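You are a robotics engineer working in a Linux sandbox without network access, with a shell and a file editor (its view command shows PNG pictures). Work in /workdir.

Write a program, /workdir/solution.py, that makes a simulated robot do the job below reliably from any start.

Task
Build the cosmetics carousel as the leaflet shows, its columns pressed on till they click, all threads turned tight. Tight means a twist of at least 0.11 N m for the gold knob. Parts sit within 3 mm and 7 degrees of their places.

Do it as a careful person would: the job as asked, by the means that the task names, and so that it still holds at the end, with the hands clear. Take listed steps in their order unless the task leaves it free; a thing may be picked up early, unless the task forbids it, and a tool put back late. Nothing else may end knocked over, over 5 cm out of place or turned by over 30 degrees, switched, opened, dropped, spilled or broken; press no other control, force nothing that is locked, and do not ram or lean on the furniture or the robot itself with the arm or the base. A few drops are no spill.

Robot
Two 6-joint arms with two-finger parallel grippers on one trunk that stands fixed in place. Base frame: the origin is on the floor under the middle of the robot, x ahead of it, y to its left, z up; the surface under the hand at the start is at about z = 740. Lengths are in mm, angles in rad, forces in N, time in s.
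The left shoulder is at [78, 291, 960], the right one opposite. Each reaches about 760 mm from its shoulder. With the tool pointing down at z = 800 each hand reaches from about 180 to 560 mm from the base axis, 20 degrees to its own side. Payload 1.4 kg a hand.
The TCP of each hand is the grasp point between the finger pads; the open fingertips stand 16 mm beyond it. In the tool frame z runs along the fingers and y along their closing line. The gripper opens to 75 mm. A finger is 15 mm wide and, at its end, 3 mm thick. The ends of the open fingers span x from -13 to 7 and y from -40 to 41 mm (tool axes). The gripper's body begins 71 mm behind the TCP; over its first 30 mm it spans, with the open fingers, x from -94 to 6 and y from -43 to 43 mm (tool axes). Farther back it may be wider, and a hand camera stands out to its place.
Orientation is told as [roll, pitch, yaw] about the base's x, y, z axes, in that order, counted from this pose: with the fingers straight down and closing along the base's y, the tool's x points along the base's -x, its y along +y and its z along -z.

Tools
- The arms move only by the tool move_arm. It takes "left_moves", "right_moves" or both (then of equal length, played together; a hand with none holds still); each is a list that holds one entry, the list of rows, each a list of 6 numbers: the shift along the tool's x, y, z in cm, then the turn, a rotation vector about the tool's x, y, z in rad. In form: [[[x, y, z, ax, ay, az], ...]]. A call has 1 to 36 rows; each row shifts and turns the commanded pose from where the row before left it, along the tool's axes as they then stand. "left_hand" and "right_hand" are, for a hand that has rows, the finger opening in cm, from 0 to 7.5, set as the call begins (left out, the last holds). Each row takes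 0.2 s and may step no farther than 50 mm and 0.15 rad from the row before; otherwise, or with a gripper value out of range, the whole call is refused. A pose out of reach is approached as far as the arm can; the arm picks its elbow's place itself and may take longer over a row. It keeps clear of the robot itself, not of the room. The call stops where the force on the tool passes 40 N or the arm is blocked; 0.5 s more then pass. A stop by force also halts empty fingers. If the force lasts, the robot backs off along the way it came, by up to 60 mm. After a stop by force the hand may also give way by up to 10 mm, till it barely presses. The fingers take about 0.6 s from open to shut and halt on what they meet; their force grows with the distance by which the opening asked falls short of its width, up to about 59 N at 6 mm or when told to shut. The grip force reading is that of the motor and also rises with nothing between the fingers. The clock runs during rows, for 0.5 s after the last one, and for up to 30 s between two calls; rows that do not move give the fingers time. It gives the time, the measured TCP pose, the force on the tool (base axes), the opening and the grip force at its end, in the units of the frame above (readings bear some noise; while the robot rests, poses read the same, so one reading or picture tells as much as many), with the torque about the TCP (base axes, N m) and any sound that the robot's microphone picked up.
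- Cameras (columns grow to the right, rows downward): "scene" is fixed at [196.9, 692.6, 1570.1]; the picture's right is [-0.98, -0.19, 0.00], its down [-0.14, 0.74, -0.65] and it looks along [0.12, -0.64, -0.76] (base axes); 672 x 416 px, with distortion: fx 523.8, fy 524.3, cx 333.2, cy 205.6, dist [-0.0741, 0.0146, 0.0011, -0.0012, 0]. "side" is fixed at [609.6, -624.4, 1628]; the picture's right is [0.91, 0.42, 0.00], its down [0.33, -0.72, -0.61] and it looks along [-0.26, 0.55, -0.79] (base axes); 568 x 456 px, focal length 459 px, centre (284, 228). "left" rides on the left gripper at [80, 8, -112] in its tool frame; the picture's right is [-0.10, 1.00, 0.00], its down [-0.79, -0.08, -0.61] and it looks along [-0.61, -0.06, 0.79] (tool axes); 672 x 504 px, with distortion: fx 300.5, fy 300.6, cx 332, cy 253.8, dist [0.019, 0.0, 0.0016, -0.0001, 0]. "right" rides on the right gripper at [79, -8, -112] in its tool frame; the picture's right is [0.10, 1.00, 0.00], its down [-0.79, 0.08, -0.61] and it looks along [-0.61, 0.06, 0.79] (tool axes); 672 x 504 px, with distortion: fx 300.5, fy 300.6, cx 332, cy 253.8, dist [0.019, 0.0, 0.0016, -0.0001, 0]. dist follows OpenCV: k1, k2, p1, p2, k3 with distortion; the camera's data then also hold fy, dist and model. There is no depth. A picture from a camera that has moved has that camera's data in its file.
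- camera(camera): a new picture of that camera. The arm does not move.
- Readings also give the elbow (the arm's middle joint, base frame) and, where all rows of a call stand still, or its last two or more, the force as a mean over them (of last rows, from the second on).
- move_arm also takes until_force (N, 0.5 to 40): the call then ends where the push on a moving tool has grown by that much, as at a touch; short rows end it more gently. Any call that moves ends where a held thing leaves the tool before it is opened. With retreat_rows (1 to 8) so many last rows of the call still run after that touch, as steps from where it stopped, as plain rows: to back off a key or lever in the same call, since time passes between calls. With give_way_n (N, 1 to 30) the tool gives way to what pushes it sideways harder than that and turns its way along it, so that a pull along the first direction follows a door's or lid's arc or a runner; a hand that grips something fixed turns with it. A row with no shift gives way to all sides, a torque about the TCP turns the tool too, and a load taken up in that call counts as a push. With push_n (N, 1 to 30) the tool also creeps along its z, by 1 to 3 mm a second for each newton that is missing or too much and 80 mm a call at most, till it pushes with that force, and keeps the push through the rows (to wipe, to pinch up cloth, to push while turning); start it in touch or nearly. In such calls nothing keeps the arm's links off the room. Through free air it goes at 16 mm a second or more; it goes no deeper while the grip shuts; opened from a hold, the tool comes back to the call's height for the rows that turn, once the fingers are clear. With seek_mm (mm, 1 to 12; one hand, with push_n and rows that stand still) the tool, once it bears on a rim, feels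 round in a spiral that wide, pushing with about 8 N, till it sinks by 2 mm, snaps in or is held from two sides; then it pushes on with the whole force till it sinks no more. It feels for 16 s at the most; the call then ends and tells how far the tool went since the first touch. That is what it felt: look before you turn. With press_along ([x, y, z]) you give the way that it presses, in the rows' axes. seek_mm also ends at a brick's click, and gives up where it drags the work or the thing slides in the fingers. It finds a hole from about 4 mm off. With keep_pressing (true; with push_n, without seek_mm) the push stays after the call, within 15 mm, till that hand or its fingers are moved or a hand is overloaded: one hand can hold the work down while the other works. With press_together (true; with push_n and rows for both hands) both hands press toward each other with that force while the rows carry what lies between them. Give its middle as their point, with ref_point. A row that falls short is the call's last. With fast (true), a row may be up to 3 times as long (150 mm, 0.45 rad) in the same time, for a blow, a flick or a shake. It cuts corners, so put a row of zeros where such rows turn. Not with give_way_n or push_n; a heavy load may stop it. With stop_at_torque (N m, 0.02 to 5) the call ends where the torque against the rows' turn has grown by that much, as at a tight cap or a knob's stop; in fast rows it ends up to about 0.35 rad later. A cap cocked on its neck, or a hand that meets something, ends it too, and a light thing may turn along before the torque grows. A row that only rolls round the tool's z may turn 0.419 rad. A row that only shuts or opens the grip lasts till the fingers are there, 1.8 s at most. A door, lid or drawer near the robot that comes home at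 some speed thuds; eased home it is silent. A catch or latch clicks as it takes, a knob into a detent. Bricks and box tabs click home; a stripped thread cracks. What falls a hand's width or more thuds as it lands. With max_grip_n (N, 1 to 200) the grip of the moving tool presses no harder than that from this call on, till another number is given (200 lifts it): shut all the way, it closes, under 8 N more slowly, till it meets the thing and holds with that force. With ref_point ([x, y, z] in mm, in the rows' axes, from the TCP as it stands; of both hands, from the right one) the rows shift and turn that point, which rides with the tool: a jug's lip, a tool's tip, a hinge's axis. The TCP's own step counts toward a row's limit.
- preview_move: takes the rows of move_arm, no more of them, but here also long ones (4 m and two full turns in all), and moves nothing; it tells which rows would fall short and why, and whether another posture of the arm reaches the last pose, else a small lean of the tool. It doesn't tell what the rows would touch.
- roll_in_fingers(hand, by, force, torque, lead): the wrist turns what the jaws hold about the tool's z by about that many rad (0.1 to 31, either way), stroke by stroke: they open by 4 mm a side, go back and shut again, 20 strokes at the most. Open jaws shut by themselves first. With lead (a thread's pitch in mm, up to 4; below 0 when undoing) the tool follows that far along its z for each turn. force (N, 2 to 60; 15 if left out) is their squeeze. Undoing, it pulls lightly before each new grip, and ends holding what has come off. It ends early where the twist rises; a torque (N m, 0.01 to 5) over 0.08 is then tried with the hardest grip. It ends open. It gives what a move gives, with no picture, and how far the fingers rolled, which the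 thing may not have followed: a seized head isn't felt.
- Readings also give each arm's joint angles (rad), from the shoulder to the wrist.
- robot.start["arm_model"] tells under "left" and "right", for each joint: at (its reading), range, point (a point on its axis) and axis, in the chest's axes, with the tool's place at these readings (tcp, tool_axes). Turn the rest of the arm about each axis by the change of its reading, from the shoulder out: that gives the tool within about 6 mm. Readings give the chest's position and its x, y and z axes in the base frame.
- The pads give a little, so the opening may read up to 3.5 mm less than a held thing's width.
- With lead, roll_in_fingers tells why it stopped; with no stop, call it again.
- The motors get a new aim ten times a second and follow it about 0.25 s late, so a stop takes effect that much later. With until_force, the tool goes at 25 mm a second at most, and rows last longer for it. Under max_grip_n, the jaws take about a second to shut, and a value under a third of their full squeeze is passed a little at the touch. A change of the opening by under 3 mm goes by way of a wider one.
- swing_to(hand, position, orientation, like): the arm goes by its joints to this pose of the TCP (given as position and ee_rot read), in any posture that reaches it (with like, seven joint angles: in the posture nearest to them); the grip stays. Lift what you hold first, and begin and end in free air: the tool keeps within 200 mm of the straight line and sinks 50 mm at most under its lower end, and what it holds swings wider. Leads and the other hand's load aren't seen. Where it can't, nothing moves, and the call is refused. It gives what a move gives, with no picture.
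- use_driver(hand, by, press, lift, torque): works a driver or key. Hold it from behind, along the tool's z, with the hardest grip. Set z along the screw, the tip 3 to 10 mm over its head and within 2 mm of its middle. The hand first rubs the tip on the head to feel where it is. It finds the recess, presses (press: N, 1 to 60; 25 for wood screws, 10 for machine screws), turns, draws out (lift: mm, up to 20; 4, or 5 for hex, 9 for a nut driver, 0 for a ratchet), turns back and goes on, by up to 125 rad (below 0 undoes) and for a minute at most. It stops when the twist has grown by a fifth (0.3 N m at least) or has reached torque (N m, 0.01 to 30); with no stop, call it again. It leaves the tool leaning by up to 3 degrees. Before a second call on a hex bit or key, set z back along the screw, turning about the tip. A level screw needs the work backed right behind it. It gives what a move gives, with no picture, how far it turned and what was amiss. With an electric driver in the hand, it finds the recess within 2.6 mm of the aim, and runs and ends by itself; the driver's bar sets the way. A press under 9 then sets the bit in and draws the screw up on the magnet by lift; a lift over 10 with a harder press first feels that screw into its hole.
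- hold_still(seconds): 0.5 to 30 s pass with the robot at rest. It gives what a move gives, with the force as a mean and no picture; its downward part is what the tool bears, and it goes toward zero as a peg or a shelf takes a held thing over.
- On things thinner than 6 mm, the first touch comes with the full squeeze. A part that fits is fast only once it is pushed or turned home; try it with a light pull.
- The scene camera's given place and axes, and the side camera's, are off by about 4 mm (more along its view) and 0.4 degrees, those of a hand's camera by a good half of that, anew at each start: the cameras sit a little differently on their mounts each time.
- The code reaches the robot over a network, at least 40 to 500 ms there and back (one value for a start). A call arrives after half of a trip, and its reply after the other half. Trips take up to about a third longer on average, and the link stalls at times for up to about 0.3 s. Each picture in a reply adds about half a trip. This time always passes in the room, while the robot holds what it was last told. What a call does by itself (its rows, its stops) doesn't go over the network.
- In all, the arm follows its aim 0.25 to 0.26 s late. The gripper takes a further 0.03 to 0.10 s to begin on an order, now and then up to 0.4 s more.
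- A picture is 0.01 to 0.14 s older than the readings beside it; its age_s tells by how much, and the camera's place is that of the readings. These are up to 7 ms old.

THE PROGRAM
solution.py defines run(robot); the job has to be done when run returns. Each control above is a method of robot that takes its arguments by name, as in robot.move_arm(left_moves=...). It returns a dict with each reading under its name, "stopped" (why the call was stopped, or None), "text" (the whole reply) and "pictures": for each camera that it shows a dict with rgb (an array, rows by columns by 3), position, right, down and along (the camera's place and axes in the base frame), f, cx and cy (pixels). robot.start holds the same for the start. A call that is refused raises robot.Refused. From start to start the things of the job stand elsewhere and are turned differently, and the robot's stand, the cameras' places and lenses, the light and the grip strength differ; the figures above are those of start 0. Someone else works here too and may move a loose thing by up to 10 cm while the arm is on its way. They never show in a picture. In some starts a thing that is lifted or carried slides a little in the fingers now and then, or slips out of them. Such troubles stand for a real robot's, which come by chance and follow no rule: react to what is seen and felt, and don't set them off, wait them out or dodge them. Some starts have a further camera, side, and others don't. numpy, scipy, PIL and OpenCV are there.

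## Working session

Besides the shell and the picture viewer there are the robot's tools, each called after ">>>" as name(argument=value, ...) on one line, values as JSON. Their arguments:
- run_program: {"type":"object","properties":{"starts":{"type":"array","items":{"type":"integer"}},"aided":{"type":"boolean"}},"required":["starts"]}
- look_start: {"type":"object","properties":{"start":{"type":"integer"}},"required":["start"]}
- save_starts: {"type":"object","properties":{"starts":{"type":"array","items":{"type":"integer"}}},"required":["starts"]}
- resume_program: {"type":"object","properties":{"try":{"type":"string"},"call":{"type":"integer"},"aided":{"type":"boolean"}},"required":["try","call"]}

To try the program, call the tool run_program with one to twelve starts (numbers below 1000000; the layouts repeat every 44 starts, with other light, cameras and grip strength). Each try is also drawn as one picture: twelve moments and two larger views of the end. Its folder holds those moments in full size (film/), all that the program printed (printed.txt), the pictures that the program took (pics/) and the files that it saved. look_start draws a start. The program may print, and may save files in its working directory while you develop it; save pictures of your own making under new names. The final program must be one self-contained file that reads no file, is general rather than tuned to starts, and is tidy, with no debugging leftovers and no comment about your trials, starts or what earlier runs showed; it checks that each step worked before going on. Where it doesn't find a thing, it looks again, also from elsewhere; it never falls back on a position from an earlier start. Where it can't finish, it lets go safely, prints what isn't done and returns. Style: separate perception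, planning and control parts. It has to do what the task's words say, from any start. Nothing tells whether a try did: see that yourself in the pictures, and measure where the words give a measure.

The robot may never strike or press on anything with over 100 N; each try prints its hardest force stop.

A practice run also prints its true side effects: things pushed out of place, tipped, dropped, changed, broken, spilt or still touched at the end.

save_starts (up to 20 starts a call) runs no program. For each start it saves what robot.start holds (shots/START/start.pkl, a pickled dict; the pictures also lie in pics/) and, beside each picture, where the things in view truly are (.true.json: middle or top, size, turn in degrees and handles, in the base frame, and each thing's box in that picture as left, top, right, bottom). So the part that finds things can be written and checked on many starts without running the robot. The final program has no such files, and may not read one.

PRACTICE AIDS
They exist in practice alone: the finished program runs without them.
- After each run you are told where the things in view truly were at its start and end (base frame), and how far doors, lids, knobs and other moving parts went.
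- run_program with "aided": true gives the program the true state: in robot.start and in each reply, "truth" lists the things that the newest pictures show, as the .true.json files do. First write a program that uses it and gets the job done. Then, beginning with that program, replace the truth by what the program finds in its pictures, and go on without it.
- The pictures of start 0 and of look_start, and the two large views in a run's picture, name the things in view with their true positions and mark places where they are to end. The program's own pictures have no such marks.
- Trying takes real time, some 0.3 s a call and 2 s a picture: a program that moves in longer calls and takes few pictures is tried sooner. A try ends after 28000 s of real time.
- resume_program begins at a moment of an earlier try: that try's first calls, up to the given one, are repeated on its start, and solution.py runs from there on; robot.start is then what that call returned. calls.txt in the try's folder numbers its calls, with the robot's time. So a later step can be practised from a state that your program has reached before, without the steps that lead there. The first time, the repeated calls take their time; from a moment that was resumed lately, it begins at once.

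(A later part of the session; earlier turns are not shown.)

```bash
cd /workdir; cat dev/src/f_control.py
```

```text
# ======================================================================================
# Control
# ======================================================================================

ROW_SHIFT, ROW_TURN, CALL_ROWS = 48.0, 0.145, 36
FRICTION = np.array([9.7, 5.9, 8.0, 15, 16.5, 17.5]) / 1e3  # how far a moving joint trails its aim
LOAD_FRICTION = np.array([0, 1.63, 1.8, 4, 4, 0]) / 1e3  # and how much more for each N m that it bears
PULSE_GAIN = np.array([0.8, 0.8, 0.8, 1.25, 1.25, 1.25])
GRIP_TOLERANCE = np.array([1, 0.004, 1, 0.005, 0.005, 0.012])
HOVER, ENTERED = 6.0, 4.0  # how far a part is above its entry before it goes in, and below it once it is caught
EMPTY_GAP = 1.5
LIGHT_FORCE, CLICK_FORCES = 4.0, (8, 13, 18, 24)
KNOB_SEAT = 19.85  # its height on the brush plate
THREAD_LENGTH, THREAD_TURN = 7.5, 38.0  # how far it sinks on its stud, and in how many rad
LAST_TURN = 2.5  # this much of that is done in short steps, feeling for the seat
SCREWING_GRIP, TIGHTENING_GRIP = 14, 26  # these slip before the thread can strip
TIGHT = 0.16  # N m
SEARCH_PATTERN = [(0, 0), (0, 0), (0, 1), (0, -1), (1, 0), (-1, 0)]


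class Trouble(Exception):
    """A step did not work."""


def turn_left(knob):
    """How far the knob has yet to turn, going by its height."""
    return (knob.seat[2, 3] - KNOB_SEAT) / THREAD_LENGTH * THREAD_TURN


class Arm:
    """Drives one arm by its joints, making up for their friction."""

    def __init__(self, robot, side, sounds):
        self.robot, self.side, self.sounds = robot, side, sounds
        self.nominal = Linkage(side)
        self.friction_trim = np.zeros((2, 6))  # for turning up and down
        self.pulse_trim = np.zeros((2, 6))
        self.load = 0.0
        self.slack = np.zeros(6)
        self.q = None
        self.read(robot.start)
        self.aim = self.q.copy()

    def read(self, reply):
        """Takes the readings from a reply. The pose tells the joints more finely than they do."""
        self.sounds.append(str(reply.get("heard")))
        pose = shift(reply[f"{self.side}_position"])
        pose[:3, :3] = Rotation.from_euler("xyz", reply[f"{self.side}_ee_rot"]).as_matrix()
        pose = pose @ pointing(0, 0)
        j, s = reply[f"{self.side}_joint angles"], -SIDES[self.side]
        q = np.array([s * j[0], j[1], j[3], j[4], s * (j[5] - QUARTER), s * j[6]])
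        weight = np.repeat([0.02, 2.5], 3)
        rows = self.nominal.jacobian(q, origin(pose)) * weight[:, None]
        miss = twist_between(self.nominal.tool(q), pose) * weight
        q = q + np.linalg.solve(rows.T @ rows + np.eye(6), rows.T @ miss)
        if self.q is not None:
            self.slack = np.clip(self.slack + (q - self.q) / 0.003, -1, 1)
        self.q = q
        self.gap, self.torque = reply[f"{self.side}_finger_gap"], reply[f"{self.side}_wrist_torque"]

    def resync(self):
        """Makes the commanded pose known again. Rows are steps, so their small errors add up."""
        q = self.q
        pose = self.nominal.tool(q) @ inverse(pointing(0, 0))
        angles = Rotation.from_matrix(pose[:3, :3]).as_euler("xyz")
        with suppress(self.robot.Refused):
            self.read(self.robot.swing_to(hand=self.side, position=origin(pose).tolist(), orientation=angles.tolist()))
            self.aim = q

    def steps(self, aims):
        """The tool's step from each aim to the next, in its own axes, and each one's size in rows."""
        poses = self.nominal.tool(np.array(aims))
        steps = twist_between(np.eye(4), inverse(poses[:-1]) @ poses[1:])
        return steps, np.maximum(norm(steps[:, :3]) / ROW_SHIFT, norm(steps[:, 3:]) / ROW_TURN)

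    def bearing(self, q, force):
        """How far the aim must lead each joint for the fingertips to push with this force."""
        pad = placed(self.nominal.tool(q), [PAD])[0]
        return force @ self.nominal.jacobian(q, pad)[:3] / 1e3 / STIFFNESS

    def play(self, aims, gap=None, **options):
        """Commands one set of joint angles a row."""
        aims = [q + self.bearing(q, self.load * UP) for q in aims]
        rows = [self.aim]
        for aim, size in zip(aims, self.steps([self.aim, *aims])[1]):
            rows.extend(np.linspace(rows[-1], aim, int(1.2 * size if size > 1 else 0) + 2)[1:])
        steps = self.steps(rows)[0] * np.repeat([0.1, 1], 3)
        if gap is not None:
            options[f"{self.side}_hand"] = float(np.clip(gap, 0, 75)) / 10
        for batch in batches(len(steps), CALL_ROWS):
            options[f"{self.side}_moves"] = [steps[batch].tolist()]
            reply = self.robot.move_arm(**options)
            self.read(reply)
            if reply["stopped"] or any("out of reach" in key for key in reply):
                self.aim = self.q
                self.resync()
                raise Trouble(f"the {self.side} arm stopped: {reply['stopped'] or 'out of reach'}")
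        self.aim = rows[-1]

    def friction(self, q, way):
        """How far the aim must lead each joint to keep it going this way."""
        lead = FRICTION + LOAD_FRICTION * np.abs(gravity_load(q))
        return way * (lead + np.where(way > 0, *self.friction_trim))

    def follow(self, legs, gap=None):
        """Runs along legs, each a list of postures and a pace, and comes to rest unstrained."""
        path = [self.q]
        for postures, pace in legs:
            postures = np.array([path[-1], *postures])
            sizes = np.maximum(self.steps(postures)[1],
                               np.abs(np.diff(postures, axis=0)).max(axis=1) / 0.16)
            along = np.r_[0, np.cumsum(sizes + 1e-6)]
            count = int(1.5 * along[-1] / pace) + 2
            eased = along[-1] * (1 - np.cos(np.linspace(0, np.pi, count + 1)[1:])) / 2
            path.extend(np.transpose([np.interp(eased, along, joint) for joint in postures.T]))
        path = np.array(path)
        way, ways, ahead = np.zeros(6), [], path[-1]
        for q in path[-2::-1]:
            way = np.where(np.abs(ahead - q) > 0.003, np.sign(ahead - q), way)
            ahead = np.clip(ahead, q - 0.003, q + 0.003)
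            ways.insert(0, way)
        for i in range(1, len(ways)):
            ways[i] = np.where(ways[i] == 0, ways[i - 1], ways[i])
        aims = path[1:] + self.friction(path[1:], np.array(ways))
        self.play([self.q + 0.9 * self.friction(self.q, ways[0]), *aims, aims[-1], path[-1]], gap)
        way = ways[-1]
        far = np.max((path[-1] - path[-12:]) * way, axis=0) > 0.02
        self.slack = np.where(far, way, self.slack)
        lag = np.clip((path[-1] - self.q) * way, -0.006, 0.006) * far
        self.friction_trim += 0.25 * lag * np.array([way > 0, way < 0])
        self.friction_trim = np.clip(self.friction_trim, -0.008, 0.008)

    def lower(self, angle, tolerance):
        """Turns the shoulder alone down by an angle, aiming farther if it falls short."""
        goal = self.q[1] + angle
        for aim in (goal, goal + 2 * tolerance):
            if self.q[1] < goal - tolerance:
                self.follow([([np.r_[self.q[0], aim, self.q[2:]]], 0.06)])

    def nudge(self, change, tolerance):
        """Turns joints by a few mrad with short pulses. Friction holds the others where they are."""
        goal, wanted = self.q + change, change != 0
        self.pulse_trim *= 0.8
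        for _ in range(5):
            before, left = self.q, (goal - self.q) * wanted
            way = np.sign(left) * (np.abs(left) > tolerance)
            if not way.any() or np.abs(goal - self.q)[~wanted].max() > 0.008:
                return
            lead = 0.8 * self.friction(before, way) + way * np.where(way > 0, *self.pulse_trim)
            pulse = before + lead + PULSE_GAIN * left * np.abs(way)
            self.play([pulse, pulse, before + left * np.abs(way)])
            short = np.clip((goal - self.q) * way, -0.004, 0.004) + 0.002 * ((self.q - before) * way < 0.0005)
            self.pulse_trim = np.clip(self.pulse_trim + 0.6 * short * [way > 0, way < 0], -0.01, 0.012)

    def press(self, q, force):
        """Builds up a force from the posture q and keeps it on."""
        aim = q + self.bearing(q, force)
        self.play([*np.linspace(self.aim, aim, 5)[1:], aim])

    def relax(self):
        self.play(np.linspace(self.aim, self.q, 4)[1:])

    def stroke(self, postures, push, pace):
        """Turns what the fingers hold while pushing it down; gives the twist that resists at the end."""
        self.load = -push
        self.follow([(postures, pace)])
        self.load = 0.0
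        return self.torque[2]

    def grip(self, gap, force=200):
        """Opens or shuts the fingers with the arm at rest."""
        self.read(self.robot.move_arm(**{f"{self.side}_moves": [[[0] * 6]], f"{self.side}_hand": gap / 10},
                                      max_grip_n=force))

    def picture(self):
        reply = self.robot.camera(camera=self.side)
        self.sounds.append(str(reply.get("heard")))
        return reply["pictures"][self.side]


class Hands:
    """The things that the two hands can do: go, look, take, set down, fit."""

    def __init__(self, robot):
        self.sounds = []
        self.arms = {side: Arm(robot, side, self.sounds) for side in SIDES}
        self.scene = Scene(self.arms, robot.start["pictures"])
        self.planner = Planner(self.scene)
        self.views = {}
        self.watcher = None  # the hand that stands watching the other one at work
        self.screwed, self.tight = 0.0, False  # how far the knob has been turned, and whether it is tight
        for side in SIDES:
            self.scene.find_fingers(side, robot.start["pictures"][side])

    def go(self, side, q, gap=None, then=()):
        """Takes an arm to a posture by a free route, and on along further legs."""
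        arm = self.arms[side]
        if q is None or joint_room(q) < 0.02:
            raise Trouble(f"the {side} arm does not reach that far")
        route = self.planner.route(side, q, max(arm.gap, gap or 0))
        if route is None or self.planner.clearance(side, q, arm.gap if gap is None else gap, berth=0).min() < -5:
            self.planner.shunned[side].append(self.scene.linkages[side].tool(q))
            raise Trouble(f"the {side} arm finds no free way")
        pace = 0.65 if self.scene.held(side) else 0.9
        self.watcher = None if self.watcher == side else self.watcher
        arm.resync()
        arm.follow([([stop], pace) for stop in route] + list(then), gap)

    def park(self, side):
        q, self.watcher = self.planner.parked(side), None
        if np.abs(q - self.arms[side].q).max() > 0.1:
            self.go(side, q)

    def free_side(self, point):
        """The empty hand that is nearer to a point."""
        return min(SIDES, key=lambda side: bool(self.scene.held(side)) - SIDES[side] * point[1] / 1e4)

    def slide(self, side, by, pace=0.3):
        arm = self.arms[side]
        arm.follow([(self.planner.straight(side, arm.q, by), pace)])

    def look(self, side):
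        """Takes a picture and learns from it, after one from the other hand if that is watching."""
        if self.watcher == OTHER[side]:
            self.look(self.watcher)
        self.views[side] = view = self.scene.view(side, self.arms[side].picture())
        self.scene.observe(view)
        return view

    def survey(self):
        """Looks over the table with both hands; learns the arms' errors and where everything is."""
        scene, planner, views = self.scene, self.planner, []

        def picture_from(side, q, gap):
            self.arms[side].follow([([q], 0.8)], gap)
            picture = self.arms[side].picture()
            scene.find_fingers(side, picture)
            self.views[side] = scene.view(side, picture)
            views.append(self.views[side])

        for side in SIDES:
            picture_from(side, planner.posture(side, 280, -0.25, 1000, 0, -0.08), 75)
        for side in SIDES:
            picture_from(side, planner.posture(side, 330, 0.85, 990, -0.5, 0), 75)
            picture_from(side, planner.posture(side, 250, 0.5, 980, 0.3, -0.2), 0)
            picture_from(side, planner.posture(side, 300, 0.0, 990, -0.3, 0.1), 0)
        scene.mat = find_mat(views)
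        if scene.mat is None:
            raise Trouble("the mat with the parts is not in sight")
        for side, sense in SIDES.items():
            for x, y, heading in ((70, 250, -0.3), (90, 40, -0.4), (-50, 120, 0.5)):
                spot = placed(scene.mat[1], [[x, sense * y, MAT_TOP]])[0]
                picture_from(side, planner.overlook(side, spot, -sense * heading), 0)
            self.arms[side].follow([([planner.parked(side)], 0.8)])
        views.sort(key=lambda view: view.side)
        scene.calibrate(views)
        loose = [thing for thing in scene.things if not thing.base]
        scene.search([thing for thing in loose if thing.shape.size > 50], views)
        scene.mat = find_mat(views)
        scene.search([thing for thing in loose if thing.lost], views)

    def find(self, thing):
        """Looks for a lost thing: round where it was last seen, then all over the table."""
        scene, views, sightings = self.scene, [], 0
        spots = [] if thing.pose is None else [origin(thing.pose) * [1, 1, 0] + MAT_TOP * UP] * 3
        table = placed(scene.mat[1], np.transpose(grid([-100, 110], [-390, -130, 130, 390], [MAT_TOP])))
        spots += sorted(table, key=lambda spot: norm(spot - spots[0]) if spots else spot[1])
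        for spot, heading in zip(spots, itertools.cycle([0.7, -0.7, 0])):
            side = self.free_side(spot)
            with suppress(Trouble):
                self.park(OTHER[side])
                self.go(side, self.planner.overlook(side, spot, heading), 0)
                views.append(self.look(side))
                sightings = sightings + 1 if thing.seen else 0
                if sightings == 2 or len(views) > 1 and scene.search([thing], views[-5:]):
                    return
        for lost in scene.stack(thing):
            lost.pose, lost.seen = None, False
        raise Trouble(f"the {thing.kind.name} is nowhere to be seen")

    def look_closer(self, side, thing, used, along=np.zeros(3)):
        """Looks at a thing from another place than the eyes already used, if the hand can get to one."""
        pose, view = self.scene.pose(thing), self.views[side]
        turns = pointing(*grid(self.planner.azimuth(side, origin(pose)) + np.array([-0.7, 0, 0.7]), [0.1, 0.6, 1.1]))
        with suppress(Trouble):
            self.go(side, self.planner.viewpoint(view, placed(pose, thing.shape.corners), turns,
                                                 self.arms[side].q, used, along))
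            self.look(side)

    def watch(self, thing):
        """Has the free hand watch a held thing from the side, which shows best how it sits in the fingers."""
        side = thing.holder
        self.scene.loosen([thing], 0.35 * SLIDE)
        self.look_closer(OTHER[side], thing, [self.views[side].eye], self.scene.tool(side)[:3, 1])
        self.watcher = OTHER[side] if thing.seen else None
< truncated lines 296-348 >
        self.check_held(thing)

    def check_held(self, thing):
        """Raises Trouble if the readings or the pictures say that the thing has left its place in the fingers."""
        if thing.lost and self.arms[thing.holder].gap > EMPTY_GAP:
            self.watch(thing)
            self.park(OTHER[thing.holder])
        if thing.lost or self.arms[thing.holder].gap < EMPTY_GAP:
            raise Trouble(f"the {thing.kind.name} has slipped")

    def unhand(self, thing):
        """Takes in that a thing is no longer held."""
        pose = thing.base.pose @ thing.seat if thing.base else self.scene.pose(thing)
        self.arms[thing.holder].load, thing.holder = 0.0, None
        self.scene.put(thing, pose, [1, 1, 1.5, 0.03, 0.03, 0.04])

    def let_go(self, side, width=0):
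        """Opens the fingers, backs away and looks at what was left."""
        arm, thing, tool = self.arms[side], self.scene.held(side), self.scene.tool(side)
        if thing:
            self.unhand(thing)
        arm.grip(opening(max(arm.gap + 1, width)))
        self.slide(side, -BACK_OFF * tool[:3, 2])
        self.look(side)

    def recover(self):
        """After a step went wrong: takes in what has fallen, and draws the hands clear."""
        for side, arm in self.arms.items():
            self.planner.shunned[side].append(self.scene.tool(side))
            thing = self.scene.held(side)
            if thing and arm.gap < EMPTY_GAP:
                self.unhand(thing)
                thing.pose = rise(MAT_TOP - lowest(thing.shape, thing.pose)) @ thing.pose
                thing.misses, thing = 2, None
            arm.load = thing.kind.hold[2] if thing else 0.0
            if self.planner.clearance(side, arm.q, arm.gap, thing).min() < 5:
                with suppress(Trouble):
                    arm.relax()
                    self.slide(side, 30 * UP, 0.2) if thing else self.let_go(side)

    def set_down(self, thing, places):
        """Sets a held thing down on the mat, at the handiest of the places."""
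        side = thing.holder
        self.park(OTHER[side])
        pose = self.planner.placing(thing, places, 20)[0]
        if pose is None:
            raise Trouble(f"the {thing.kind.name} can't be set down there")
        q = self.scene.linkages[side].solve(rise(-1) @ pose @ inverse(thing.pose))
        line = self.planner.straight(side, q, 25 * UP)[::-1]
        self.go(side, line[0], then=[(line, 0.15)])
        self.arms[side].press(q, -2.5 * UP)
        self.arms[side].relax()
        self.let_go(side)
        self.scene.level(thing)

    def home(self, thing, base, seat):
        """Where a held thing belongs, turned as it is held as far as its symmetry allows."""
        period = thing.kind.period if base.kind.period else 0
        return turned_like(base.pose @ seat, self.scene.pose(thing), period)

    def entry(self, side, joint, seat):
        """How a part stands on its base as it begins to go in. The shoulder lowers it on a slant, so a
        divider on the near side has its inner end raised, to pass the hub."""
        place = joint.base.pose @ seat
        near = place[:3, 0] @ unit(origin(self.scene.linkages[side].base - place)) > 0.2
        return seat @ rise(joint.depth) @ (rise(1.5) @ turn(Y, 0.05) if near and joint.kind in DIVIDERS else np.eye(4))

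    def hover(self, thing, entry, height=HOVER):
        """Brings a held thing to just over its entry, so that lowering the shoulder alone takes it there."""
        side = thing.holder
        linkage = self.scene.linkages[side]
        q = linkage.solve(entry @ inverse(thing.pose))
        if joint_room(q) < 0:
            raise Trouble(f"the place of the {thing.kind.name} is out of reach")
        q[1] += height / linkage.jacobian(q, origin(entry))[2, 1]
        line = self.planner.straight(side, q, 22 * UP)[::-1]
        self.go(side, line[0], then=[(line, 0.15)])

    def line_up(self, thing, joint, seat, offset):
        """Looks and corrects till the hovering thing is in line with its seat; gives the shoulder's
        turn that then brings it to the entry."""
        side = thing.holder
        arm, tolerance = self.arms[side], joint.play / np.array([1, 1, 1, 500, 600, 200])
        for attempt in range(8):
            self.look(side)
            self.check_held(thing)
            if joint.base.lost:
                raise Trouble(f"the {joint.base.kind.name} is not where it was")
            entry = self.home(thing, joint.base, self.entry(side, joint, seat @ shift([*offset, 0])))
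            change = self.planner.last_turns(side, thing.pose, entry, joint.girth)
            if np.abs(change[3:]).max() > 0.035 or change[1] < 0.003 or attempt == 4:
                self.slide(side, 12 * UP)
                self.hover(thing, entry, HOVER + 1.5 + attempt)
            elif not thing.misses:
                arm.nudge(change * [0, 0, 0, 1, 1, 1], tolerance)
                left = self.planner.last_turns(side, thing.pose, entry, joint.girth)
                if np.all(np.abs(left) + 0.15 * np.abs(change) < (1.5 + 0.3 * attempt) * tolerance):
                    return left[1]
        raise Trouble(f"the {thing.kind.name} can't be lined up")

    def short_of(self, thing, joint, seat):
        """How far a held thing is above its seat; for a divider, its higher end."""
        pose = inverse(joint.base.pose @ seat) @ self.scene.pose(thing)
        return pose[2, 3] + abs(pose[2, 0]) * joint.girth * (thing.kind in DIVIDERS)

    def insert(self, thing, joint, seat, offset):
        """Lowers a hovering thing into its seat; tells whether it went in."""
        side = thing.holder
        lower = self.line_up(thing, joint, seat, offset)
        arm, linkage = self.arms[side], self.scene.linkages[side]
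        sink = -linkage.jacobian(arm.q, origin(self.scene.pose(thing)))[2, 1]
        arm.lower(lower + ENTERED / sink, 1.2 / sink)
        home, pose = self.home(thing, joint.base, seat @ rise(-1)), self.scene.pose(thing)
        if thing.kind in DIVIDERS:
            home = shift(origin(home - pose)) @ pose
        seated = linkage.solve(home @ inverse(thing.pose))
        if joint_room(seated) < 0:
            raise Trouble(f"the place of the {thing.kind.name} is out of reach")
        arm.follow([([seated], 0.08)])
        self.scene.loosen([thing], [0.3, 0.1, 0.3, 0.003, 0.02, 0.003])
        self.touched(joint.base)
        if thing.kind is KNOB:
            arm.press(seated, -LIGHT_FORCE * UP)
            arm.relax()
        if thing.kind is KNOB or self.watcher:
            self.look(side)
        return self.short_of(thing, joint, seat) < max(2, joint.depth - 4.5)

    def fit(self, thing, joint):
        """Puts a held thing into one of the joint's seats and keeps hold of it; gives that seat."""
        side, scene = thing.holder, self.scene
        self.park(OTHER[side])
        pose, index = self.planner.placing(thing, joint.base.pose @ joint.seats, joint.depth + HOVER)
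        if pose is None:
            raise Trouble(f"the {thing.kind.name} can't be put in with this grip")
        seat = joint.seats[index]
        if thing.shape.size > 50:
            tool = pose @ rise(joint.depth + 30) @ inverse(thing.pose)
            below = joint.base if joint.base.shape.size > 50 else joint.base.base
            q = self.planner.viewpoint(self.views[side], placed(below.pose, below.shape.corners),
                                       shift(-origin(tool))[None] @ tool,
                                       scene.linkages[side].solve(pose @ rise(joint.depth) @ inverse(thing.pose)))
            if q is not None:
                self.go(side, q)
                self.look(side)
                self.check_held(thing)
        period = thing.kind.period if joint.base.kind.period else 0
        self.hover(thing, turned_like(joint.base.pose @ self.entry(side, joint, seat), pose, period))
        if thing.kind in DIVIDERS:
            self.watch(thing)
        for offset in joint.play * np.array(SEARCH_PATTERN):
            if self.insert(thing, joint, seat, offset):
                return inverse(joint.base.pose) @ self.home(thing, joint.base, seat)
            self.slide(side, (joint.depth + 18 - self.short_of(thing, joint, seat)) * UP, 0.15)
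            self.watch(thing)
            self.hover(thing, self.home(thing, joint.base, self.entry(side, joint, seat)))
            self.look(OTHER[side])
        raise Trouble(f"the {thing.kind.name} does not go in")

    def touched(self, thing):
        """Allows that a thing, and each one that it sits on, gave way a little."""
        while thing:
            spin = 0.05 if thing.kind is LARGE_TRAY else 0.005
            self.scene.loosen(self.scene.stack(thing), [0.4, 0.4, 0.1, 0.002, 0.002, spin])
            thing = thing.base

    def all_clicked(self):
        """Whether each built-in column was heard to click, and again after it was heard to come loose."""
        heard = " ".join(self.sounds)
        built = [thing for thing in self.scene.things if thing.kind in COLUMNS and thing.base]
        return heard.count("snap") - heard.count("pop") >= len(built)

    def press_till_clicked(self, side, q):
        """Presses down the middle of the carousel, ever harder, till all its columns have clicked."""
        for force in CLICK_FORCES:
            self.arms[side].press(q, -force * UP)
            if self.all_clicked():
                break
        self.arms[side].relax()

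    def push_home(self, thing, joint, seat):
        """Presses an inserted thing down, lets go of it and checks that it sits."""
        side = thing.holder
        arm = self.arms[side]
        q = self.planner.straight(side, arm.q, -np.clip(self.short_of(thing, joint, seat), 0, 5) * UP)[-1]
        thing.base, thing.seat = joint.base, seat
        with suppress(Trouble):
            if thing.kind in (*ASIDE, KNOB):
                arm.press(q, -LIGHT_FORCE * UP)
                arm.relax()
            else:
                self.press_till_clicked(side, q)
        self.let_go(side)
        self.check_seat(side, thing)
        if thing.kind in COLUMNS and not self.all_clicked():
            thing.base = None
            raise Trouble(f"the {thing.kind.name} did not click")

    def check_seat(self, side, thing):
        """Raises Trouble unless the newest picture, or one from elsewhere, shows the thing in its seat."""
        eyes = []
        while not (thing.seen and thing.seated):
            if len(eyes) == 2:
                thing.base, thing.misses = None, 0 if thing.seen else 2
                raise Trouble(f"the {thing.kind.name} does not sit in its place")
            eyes.append(self.views[side].eye)
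            self.look_closer(side, thing, eyes)

    def turn_carousel(self, carousel, angle, transfer):
        """Turns the built parts on their foot by the topmost one, which comes first."""
        side, scene = transfer.side, self.scene
        self.park(OTHER[side])
        self.clasp(carousel[0], transfer)
        centre = origin(carousel[0].pose)
        arc = scene.linkages[side].solve(spun(scene.tool(side), centre, np.linspace(0, angle, 9)))
        arc = arc[np.cumprod(joint_room(arc) > 0) > 0]
        self.arms[side].follow([(arc, 0.4)])
        scene.spin(carousel, angle * (len(arc) - 1) / 8)
        self.let_go(side)

    def stroking(self, side, knob, turns):
        """The postures in which a hand holds the knob with each of the tool's turns."""
        head = placed(knob.base.pose @ knob.seat, [KNOB.hold[0] * UP])[0]
        postures = self.scene.linkages[side].solve(shift(head) @ turns)
        if np.sum(joint_room(postures) > 0.03) < 2:
            raise Trouble("the gold knob is out of reach")
        return postures[joint_room(postures) > 0.03]

    def turn_knob(self, side, knob, turns):
        """Takes the open hand back round the knob, grips it and makes one stroke: a brisk one while the
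        knob is far from its seat, else in short steps. Tells whether the knob has got tight."""
        arm, postures = self.arms[side], self.stroking(side, knob, turns)
        to_go = np.clip(THREAD_TURN - self.screwed, turn_left(knob) - 4, turn_left(knob) + LAST_TURN)
        free_steps = min(int((to_go - LAST_TURN) / STROKE_STEP), len(postures) - 1)
        arm.resync()
        arm.follow([(postures[norm(postures - arm.q).argmin()::-1], 0.95)])
        arm.grip(0, SCREWING_GRIP if free_steps > 4 else TIGHTENING_GRIP)
        if arm.gap < KNOB.hold[1] - 4.5:
            raise Trouble("the fingers did not close on the gold knob")
        steps = resisted = 0
        if free_steps > 4:
            steps = free_steps
            arm.stroke(postures[:steps + 1], 3, 0.85)
        while free_steps <= 4 and steps < len(postures) - 2 and resisted < 2:
            steps += 2 - resisted
            resisted = resisted + 1 if arm.stroke(postures[steps - 1:steps + 1], 1.5, 0.6) > TIGHT else 0
        self.screwed += steps * STROKE_STEP
        arm.relax()
        arm.grip(opening(KNOB.hold[1]))
        self.follow_knob(side, knob, steps * STROKE_STEP)
        return resisted == 2

    def follow_knob(self, side, knob, angle):
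        """Takes in that the knob has been turned by an angle, and looks how far it has sunk."""
        knob.pose = knob.pose @ rise(-min(angle, turn_left(knob)) / THREAD_TURN * THREAD_LENGTH)
        self.touched(knob)
        self.scene.loosen([knob], [0.3, 0.3, 1, 0.005, 0.005, 0])
        self.look(side)
        knob.seat = rise(np.clip((inverse(knob.base.pose) @ knob.pose)[2, 3], KNOB_SEAT, KNOB_SEAT + THREAD_LENGTH))
        if knob.lost:
            raise Trouble("the gold knob is not on its stud")

    def screw_on(self, knob, hold, turns):
        """Holds the brush plate, screws the knob down with the other hand and turns it tight."""
        side = OTHER[hold.side]
        self.park(side)
        self.clasp(knob.base, hold)
        self.scene.put(knob, knob.base.pose @ knob.seat, [0.7, 0.7, 1, 0.01, 0.01, 0])
        grip = inverse(knob.pose) @ shift(placed(knob.pose, [KNOB.hold[0] * UP])[0]) @ turns[len(turns) // 2]
        self.clasp(knob, Transfer(side, grip, KNOB.hold[1]), SCREWING_GRIP)
        self.arms[side].grip(opening(KNOB.hold[1]))
        limit = self.screwed + 1.2 * turn_left(knob) + 3 * LAST_TURN
        while not self.turn_knob(side, knob, turns):
            if self.screwed > limit:
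                raise Trouble("the gold knob does not get tight")
        self.tight = True
        self.let_go(side)
        self.let_go(hold.side, hold.span)

    def press_down(self, top, transfer):
        """Presses the whole carousel together by its top part."""
        side = transfer.side
        self.park(OTHER[side])
        self.clasp(top, transfer)
        with suppress(Trouble):
            self.press_till_clicked(side, self.arms[side].q)
        self.let_go(side)
        if not self.all_clicked():
            raise Trouble("a column has come loose")
```

```bash
cd /workdir; sed -n 294,350p dev/src/f_control.py; cat dev/st.py; python dev/st.py '021_*'
```

```text
        self.look_closer(OTHER[side], thing, [self.views[side].eye], self.scene.tool(side)[:3, 1])
        self.watcher = OTHER[side] if thing.seen else None

    def poise(self, thing, transfer):
        """Brings the open hand to just before its grip on a thing; gives the tool's pose for that grip."""
        goal = transfer.tool(thing.pose)
        ready = self.scene.linkages[transfer.side].solve(goal @ rise(-BACK_OFF))
        self.go(transfer.side, ready, opening(transfer.span))
        return goal

    def clasp(self, thing, transfer, force=200):
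        """Closes a hand's fingers on a thing where it is; gives its pose in the tool's axes just before."""
        side, scene = transfer.side, self.scene
        arm = self.arms[side]
        for _ in range(2):
            aimed = self.poise(thing, transfer)
            if not thing.base:
                scene.loosen([thing], [1, 1, 0.1, 0.002, 0.002, 1 / thing.shape.size])
            eye = self.look(side).eye
            if not thing.confirmed and not thing.misses:
                self.look_closer(side, thing, [eye])
                aimed = self.poise(thing, transfer) if thing.confirmed else None
            if not thing.confirmed:
                thing.misses += 2
                raise Trouble(f"the {thing.kind.name} is not where it was")
            goal = transfer.tool(thing.pose)
            if norm(origin(goal - aimed)) < 8:
                break
        q = scene.linkages[side].solve(goal)
        if joint_room(q) < 0.02:
            raise Trouble(f"the {thing.kind.name} is out of reach")
        arm.follow([(self.planner.straight(side, q, -0.7 * BACK_OFF * goal[:3, 2])[::-1], 0.22)])
        arrived = norm(origin(scene.tool(side) - goal)) < 10
        if arrived:
            arm.nudge(self.planner.last_turns(side, shift(PAD), goal @ shift(PAD), 30), GRIP_TOLERANCE)
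        lying = inverse(scene.tool(side)) @ goal @ inverse(transfer.grip)
        if arrived:
            arm.grip(0, force)
        self.touched(thing)
        if not max(EMPTY_GAP, transfer.width - 4.5) < arm.gap < transfer.width + 2:
            scene.loosen([thing], np.repeat([2, 2 / thing.shape.size], 3))
            self.let_go(side, transfer.span)
            raise Trouble(f"the fingers did not close on the {thing.kind.name}")
        return lying

    def take(self, thing, transfer):
        """Picks a thing up and measures how it sits in the fingers."""
        side, pinched = transfer.side, inverse(transfer.grip)
        self.park(OTHER[side])
        lying = self.clasp(thing, transfer)
        slip = lever(origin(pinched), PAD) @ twist_between(pinched, lying) * [1, 0, 1, 0, 1, 0]
        thing.holder, thing.base, self.arms[side].load = side, None, thing.kind.hold[2]
        self.scene.put(thing, twisted(pinched, lever(PAD, origin(pinched)) @ slip), [0.8, 0.5, 0.7, 0.012, 0.03, 0.012])
        self.slide(side, 35 * UP, 0.25)
        self.look(side)
        self.check_held(thing)

# attempts per part
import sys,glob,re
for f in sorted(glob.glob(f'/workdir/runs/{sys.argv[1]}/trace.txt')):
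    o=[];last=None
    for l in open(f):
        w=l.split()
        if len(w)<3:continue
        if w[2]=='TRANSFER':o.append(' '+re.sub(r'\d','',w[3])+'>'*('via' in l))
        if w[2]=='low' and o:o.append('.')
        if w[2]=='TROUBLE':o.append('!')
    print(f.split('/')[-2][9:],w[1],''.join(o))
17622 843s  gr. sc> gk>! gk>! lc> lt> lt. lc. mt. sc. st. sc. bp.!!!!!!!!
17625 1521s  gr. lt! lt. td. td. td. td. lc. mt. ld. ld. ld. ld. sc. st. sc. bp. gk. bp gk
17629 1260s  gr. lc> lt. lc. mt. sc.. st. sc. bp. gk. bp gk gk
17630 885s  gr. lt. lc. mt. sc. st. sc. bp. gk. bp gk gk
17631 1116s  gr. lt. lc. mt. sc. st. sc.. bp. gk. bp gk gk
17635 1006s  gr. lt. lc. mt. sc. st. sc. bp. gk. bp gk gk
17636 1050s  gr. lt. lc. mt. sc. st. sc> sc. bp. gk. bp gk gk
17638 1458s  gr. gk> lt. lc. mt. sc. st. st sc> sc.. bp. gk. bp gk gk
17639 1225s  gr. lt. lc. mt. sc> sc> sc.. st. sc.. bp. gk>! gk. bp gk gk
17640 973s  gr. lt. lc. mt. sc! sc. st. sc. bp. gk. bp gk gk!
17641 1181s  gr. lt. lc. mt. sc. st. sc... bp. gk.. bp gk! bp gk gk
17642 991s  gr. lt. lc. mt. sc. st. sc. bp. gk. bp gk gk
```

```bash
cd /workdir; tail -n 60 runs/021_start17622/trace.txt; cat dev/sh.py
```

```text
243 529s   look r sc17!:0/0
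243 529s OK [ 0.15  0.27  1.22 -0.24 -1.81  0.12]
243 529s CHECKPOINT st14
243 529s TRANSFER sc18 [ 442. -365.  748.] r 22 tilt 38   
246 535s   look r st14!:0/0
247 539s   turns [ 0.8 -1.5 -4.9 -1.1]
248 540s   grip (0, 200) 21.2
250 542s   look r st14!:0/0 sc18*:99/55
253 551s   look r st14:87/90 sc18*:100/55
253 551s   turns [4.  3.6 6.3 5.7]
255 554s   turns [ 3.3 -0.1 -0.2  7.4]
257 558s   low 1.3 0.8
258 561s   short 1.3 [-0.3 -0.8 -0.6]
258 561s   short 1.3 [-0.3 -0.8 -0.6]
259 562s   REPLY {'heard': 'snap'} None
259 562s   press 8 [ 2.3  1.1 10.8]
261 565s   grip (39.2,) 39.0
263 567s   look r st14:87/83
263 567s OK [-0.93 -0.19  0.76 -0.04  1.42 -0.56]
263 567s CHECKPOINT sc18
263 567s TRANSFER bp3 [ 447. -469.  748.] r 24 tilt 45   
266 573s   look r sc18!:0/0
267 577s   turns [-0.3 -0.8  7.5  1.6]
269 579s   grip (0, 200) 23.1
271 582s   look r bp3*:85/87 sc18!:0/0
274 589s   look r bp3*:84/88 sc18:92/64
277 594s   look r bp3*:84/88 sc18:92/34
277 594s   turns [ 3.  -0.6  5.4  0.1]
281 601s   look r bp3*:85/88 sc18:89/37
281 601s   turns [ 7.1 -2.   6.6  2.2]
282 602s   turns [ 6.8 -2.7 -1.7  2. ]
284 607s   low 2.4 -2.9
285 610s   short 1.3 [4.7 1.7 2.8]
285 610s   short 1.3 [4.7 1.7 2.8]
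286 611s   press 8 [ 3.   2.  10.6]
288 614s   grip (41.1,) 40.8
290 616s   look r sc18!:0/0
290 616s OK [ 0.32 -0.68  0.98 -1.53 -0.23  0.16]
290 616s CHECKPOINT bp3
290 616s TROUBLE no hand can bring the gold knob to its place
293 639s   look r bp3:85/57
297 650s   look r bp3:76/100
297 650s TROUBLE no hand can bring the gold knob to its place
301 680s   look r bp3:86/74
305 691s   look r bp3:75/100
305 691s TROUBLE no hand can bring the gold knob to its place
309 721s   look r bp3:83/52
313 731s   look r bp3:76/100
313 731s TROUBLE no hand can bring the gold knob to its place
317 757s   look r bp3:87/64
321 768s   look r bp3:80/100
321 768s TROUBLE no hand can bring the gold knob to its place
325 793s   look r bp3:70/20
329 804s   look r bp3:78/100
329 804s TROUBLE no hand can bring the gold knob to its place
333 833s   look r bp3:82/81
337 843s   look r bp3:80/100
337 843s SEARCH gk19 (array([ 766., -101.,  751.]), np.float64(1.3))
337 843s TROUBLE no hand can bring the gold knob to its place
337 843s TROUBLE the gold knob is not in its place
# sh.py RUN n[,crop cx,cy,half] ... : logged looks with the belief drawn over them
exec(open('/workdir/dev/off.py').read())
def restore(L,e):
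    job=Job.__new__(Job);oi=Hands.__init__
    def init(s,r):s.arms={k:Arm(r,k,[]) for k in SIDES};s.scene=Scene(s.arms,r.start['pictures']);s.planner=Planner(s.scene);s.views={}
    Hands.__init__=init;job.__init__(types.SimpleNamespace(start=L[0]['out'],Refused=OSError));Hands.__init__=oi
    sc=job.scene;st=e['state']
    for t,(p,h,b,seat,seen,m) in zip(sc.things,st['things']):t.pose,t.holder,t.base,t.seat,t.seen,t.misses=p,h,None if b is None else sc.things[b],seat,seen,m
    for k,(m,er) in st['err'].items():sc.linkages[k]=Linkage(k,m,er);vars(sc.arms[k]).update(st['arms'][k]);sc.postures[k]=sc.arms[k].q
    sc.covariance=e['cov'].astype(float);b,T=st['mat'];sc.mat=(Shape().box(*b[1][:2],0,MAT_TOP).done(),T)
    return job
if __name__=='__main__' and sys.argv[0].endswith('sh.py'):
  ims=[];raw=False;cols=3;W=448
  for a in sys.argv[1:]:
    if '_' in a:run=a;L=load(run);continue
    if a=='raw':raw=not raw;continue
    if a=='big':cols=2;W=672;continue
    v=list(map(int,a.split(',')));e=[e for e in L if 'state' in e and e['n']>=v[0]][0];sc=restore(L,e).scene
    view=sc.view(e['side'],pic(run,e,e['side']));k=max(1,round(W/2/v[3])) if len(v)>1 else 1
    im=draw(view,[] if raw else sc.bodies(),k,False)
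    if len(v)>1:x,y,h=v[1:];im=im[max(0,int(k*(y-h*.56))):int(k*(y+h*.56)),max(0,k*(x-h)):k*(x+h)]
    else:im=im[:376]
    im=cv2.resize(im,(W,int(W*.56)),interpolation=cv2.INTER_AREA);cv2.putText(im,f"{run[9:]}:{e['n']}",(3,12),0,.45,(255,0,255));ims.append(im)
  sheet(ims,min(cols,len(ims)))
```

View /workdir/runs/021_start17622/film.png

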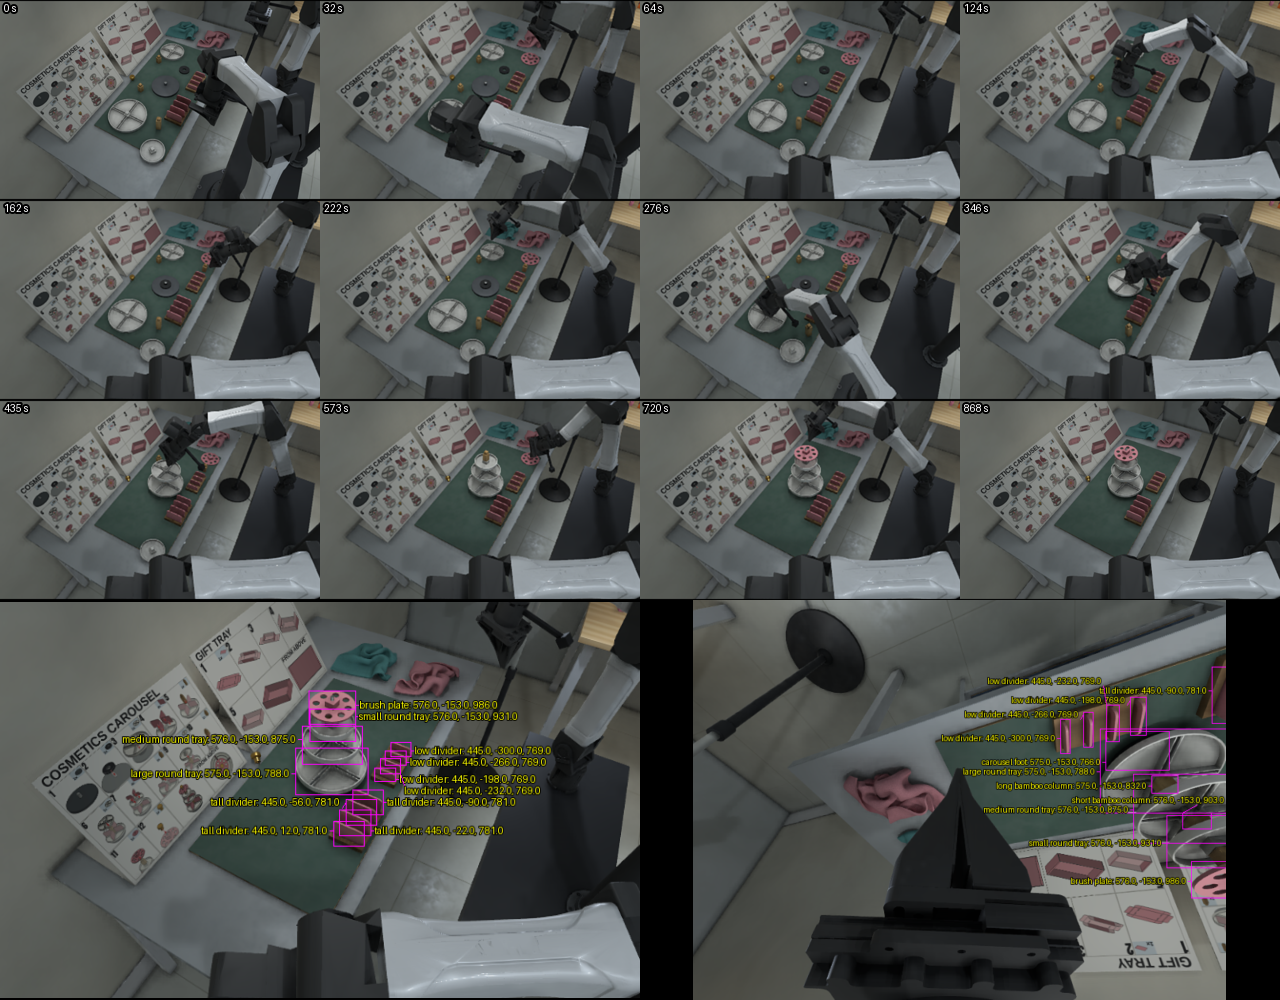

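```bash
cd /workdir; grep -n "" runs/021_start17622/trace.txt | sed -n 1,95p | cut -d: -f2-
```

```text
30 64s CHECKPOINT survey lost: 
30 64s TRANSFER gr15 [ 540. -313.  748.] r 58 tilt 23   
33 99s   look r f0:83/65
34 102s   turns [-1.  -2.5  0.8 -5.8]
35 104s   grip (0, 200) 56.6
37 106s   look r f0:85/77 gr15*:84/78
40 112s   look r f0:92/51 gr15*:92/79
40 112s   turns [ 8.7 -6.   7.2  0.9]
41 113s   turns [ 8.4 -3.   2.4  2.7]
43 118s   low 2.3 -4.0
44 120s   short 0.2 [-1.9 -0.2  0.3]
44 120s   short 0.2 [-1.9 -0.2  0.3]
45 122s   press 4 [0.5 0.2 3.3]
47 124s   grip (74.6,) 74.5
49 126s   look r f0:85/94
49 126s OK [-0.06  0.14  0.03  0.17 -0.25  0.08]
49 126s CHECKPOINT gr15
49 126s TRANSFER sc18 [676. -76. 748.] r 22 tilt 45 skew0.35  via
52 136s   look r f0:99/34
53 140s   turns [ 1.3  3.8 -2.4  7.8]
54 142s   grip (0, 200) 21.2
56 144s   look r f0!:99/14 sc18*:99/73
60 157s   press 2 [-0.6  0.3  4.1]
62 159s   grip (38.8,) 39.0
64 162s   look r f0:81/67
64 162s TRANSFER gk19 [ 755. -119.  748.] r 27 tilt 56  roll-0.6 via
67 181s   look r f0!:99/21
68 186s   turns [ 0.9  1.1 -3.2 -3.8]
69 188s   grip (0, 200) 12.8
70 188s   grip (47.0,) 47.4
72 193s   look r f0!:99/21 gk19!:36/100
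72 193s TROUBLE the fingers did not close on the gold knob
72 193s TRANSFER gk19 [ 754. -120.  748.] r 27 tilt 56  roll0.6 via
75 214s   look r f0!:100/13 gk19!:28/100
75 214s TROUBLE the gold knob is not where it was
78 222s   look r f0:83/92 gk19!:37/100
81 228s   look r f0:82/70 gk19!:29/100
81 228s SEARCH gk19 (array([ 763., -101.,  750.]), np.float64(1.4))
83 238s TRANSFER lc16 [489.  72. 748.] l 22 tilt 23   via
86 245s   look l f0:88/56
87 248s   turns [-0.4 -0.8  4.7 -1.9]
88 249s   grip (0, 200) 21.2
90 251s   look l f0:90/28 lc16*:82/57
93 260s   press 2 [ 1.7 -1.3  2.8]
95 262s   grip (39.2,) 39.2
97 264s   look l f0!:71/18
97 264s TRANSFER lt1 [646.  88. 748.] l 14 tilt 45   via
100 273s   look l f0!:0/0
101 276s   turns [ 2.  -5.  -5.   1.7]
102 277s   grip (0, 200) 13.0
104 280s   look l f0!:0/0 lt1*:80/92
107 288s   press 2 [-1.8  0.2  2.3]
109 290s   grip (31.0,) 31.0
111 293s   look l f0:74/62
113 302s TRANSFER lt1 [624.  91. 748.] r 14 tilt 60   
116 309s   look r f0!:0/0
117 313s   turns [  1.6 -12.6  -3.9  -0.3]
120 317s   grip (0, 200) 13.2
122 319s   look r f0!:0/0 lt1*:73/98
125 327s   look r f0:89/21 lt1*:72/98
128 333s   look r f0!:79/18 lt1*:70/98
128 333s   turns [10.4 -7.8  4.3 -3.2]
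133 339s   turns [11.  -2.9  5.2 -1. ]
134 339s   look r f0!:84/17 lt1*:70/98
134 339s   turns [10.9 -3.8  4.  -0.8]
136 342s   turns [11.  -3.8  2.2  0.3]
138 346s   low 2.7 -2.0
139 349s   short 0.3 [-1.1 -0.2 -0.1]
139 349s   short 0.3 [-1.1 -0.2 -0.1]
140 350s   press 8 [1.6 0.  6.1]
142 353s   grip (31.2,) 31.2
144 355s   look r f0!:79/12
144 355s OK [ 0.05  0.42 -0.09 -0.15  0.19  0.12]
144 355s CHECKPOINT lt1
144 355s TRANSFER lc16 [435.  81. 748.] r 22 tilt 30   
147 362s   look r lt1!:0/0
148 366s   turns [ 0.5 -4.5 -5.2 -2.5]
150 368s   grip (0, 200) 21.0
152 370s   look r lt1!:0/0 lc16*:94/55
155 379s   look r lt1:88/60 lc16*:85/55
155 379s   turns [10.3  1.6  7.5 -0.2]
157 382s   turns [10.5  1.4  5.   0.7]
158 382s   look r lt1:85/60 lc16*:86/55
158 382s   turns [10.2  1.7  2.5  0.9]
158 382s   turns [10.2  1.7  2.5  0.9]
159 384s   low 0.4
160 387s   REPLY {'heard': 'snap'} None
160 387s   short 1.2 [ 2.  -0.5  2.2]
160 387s   short 1.2 [ 2.  -0.5  2.2]
161 389s   press 8 [3.4 1.4 8.8]
163 391s   grip (39.0,) 39.0
165 393s   look r lt1:81/64
165 393s OK [-0.18  0.92  0.16  1.83  0.1   0.1 ]
165 393s CHECKPOINT lc16
165 393s TRANSFER mt2 [ 665. -414.  748.] r 14 tilt 38   
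```

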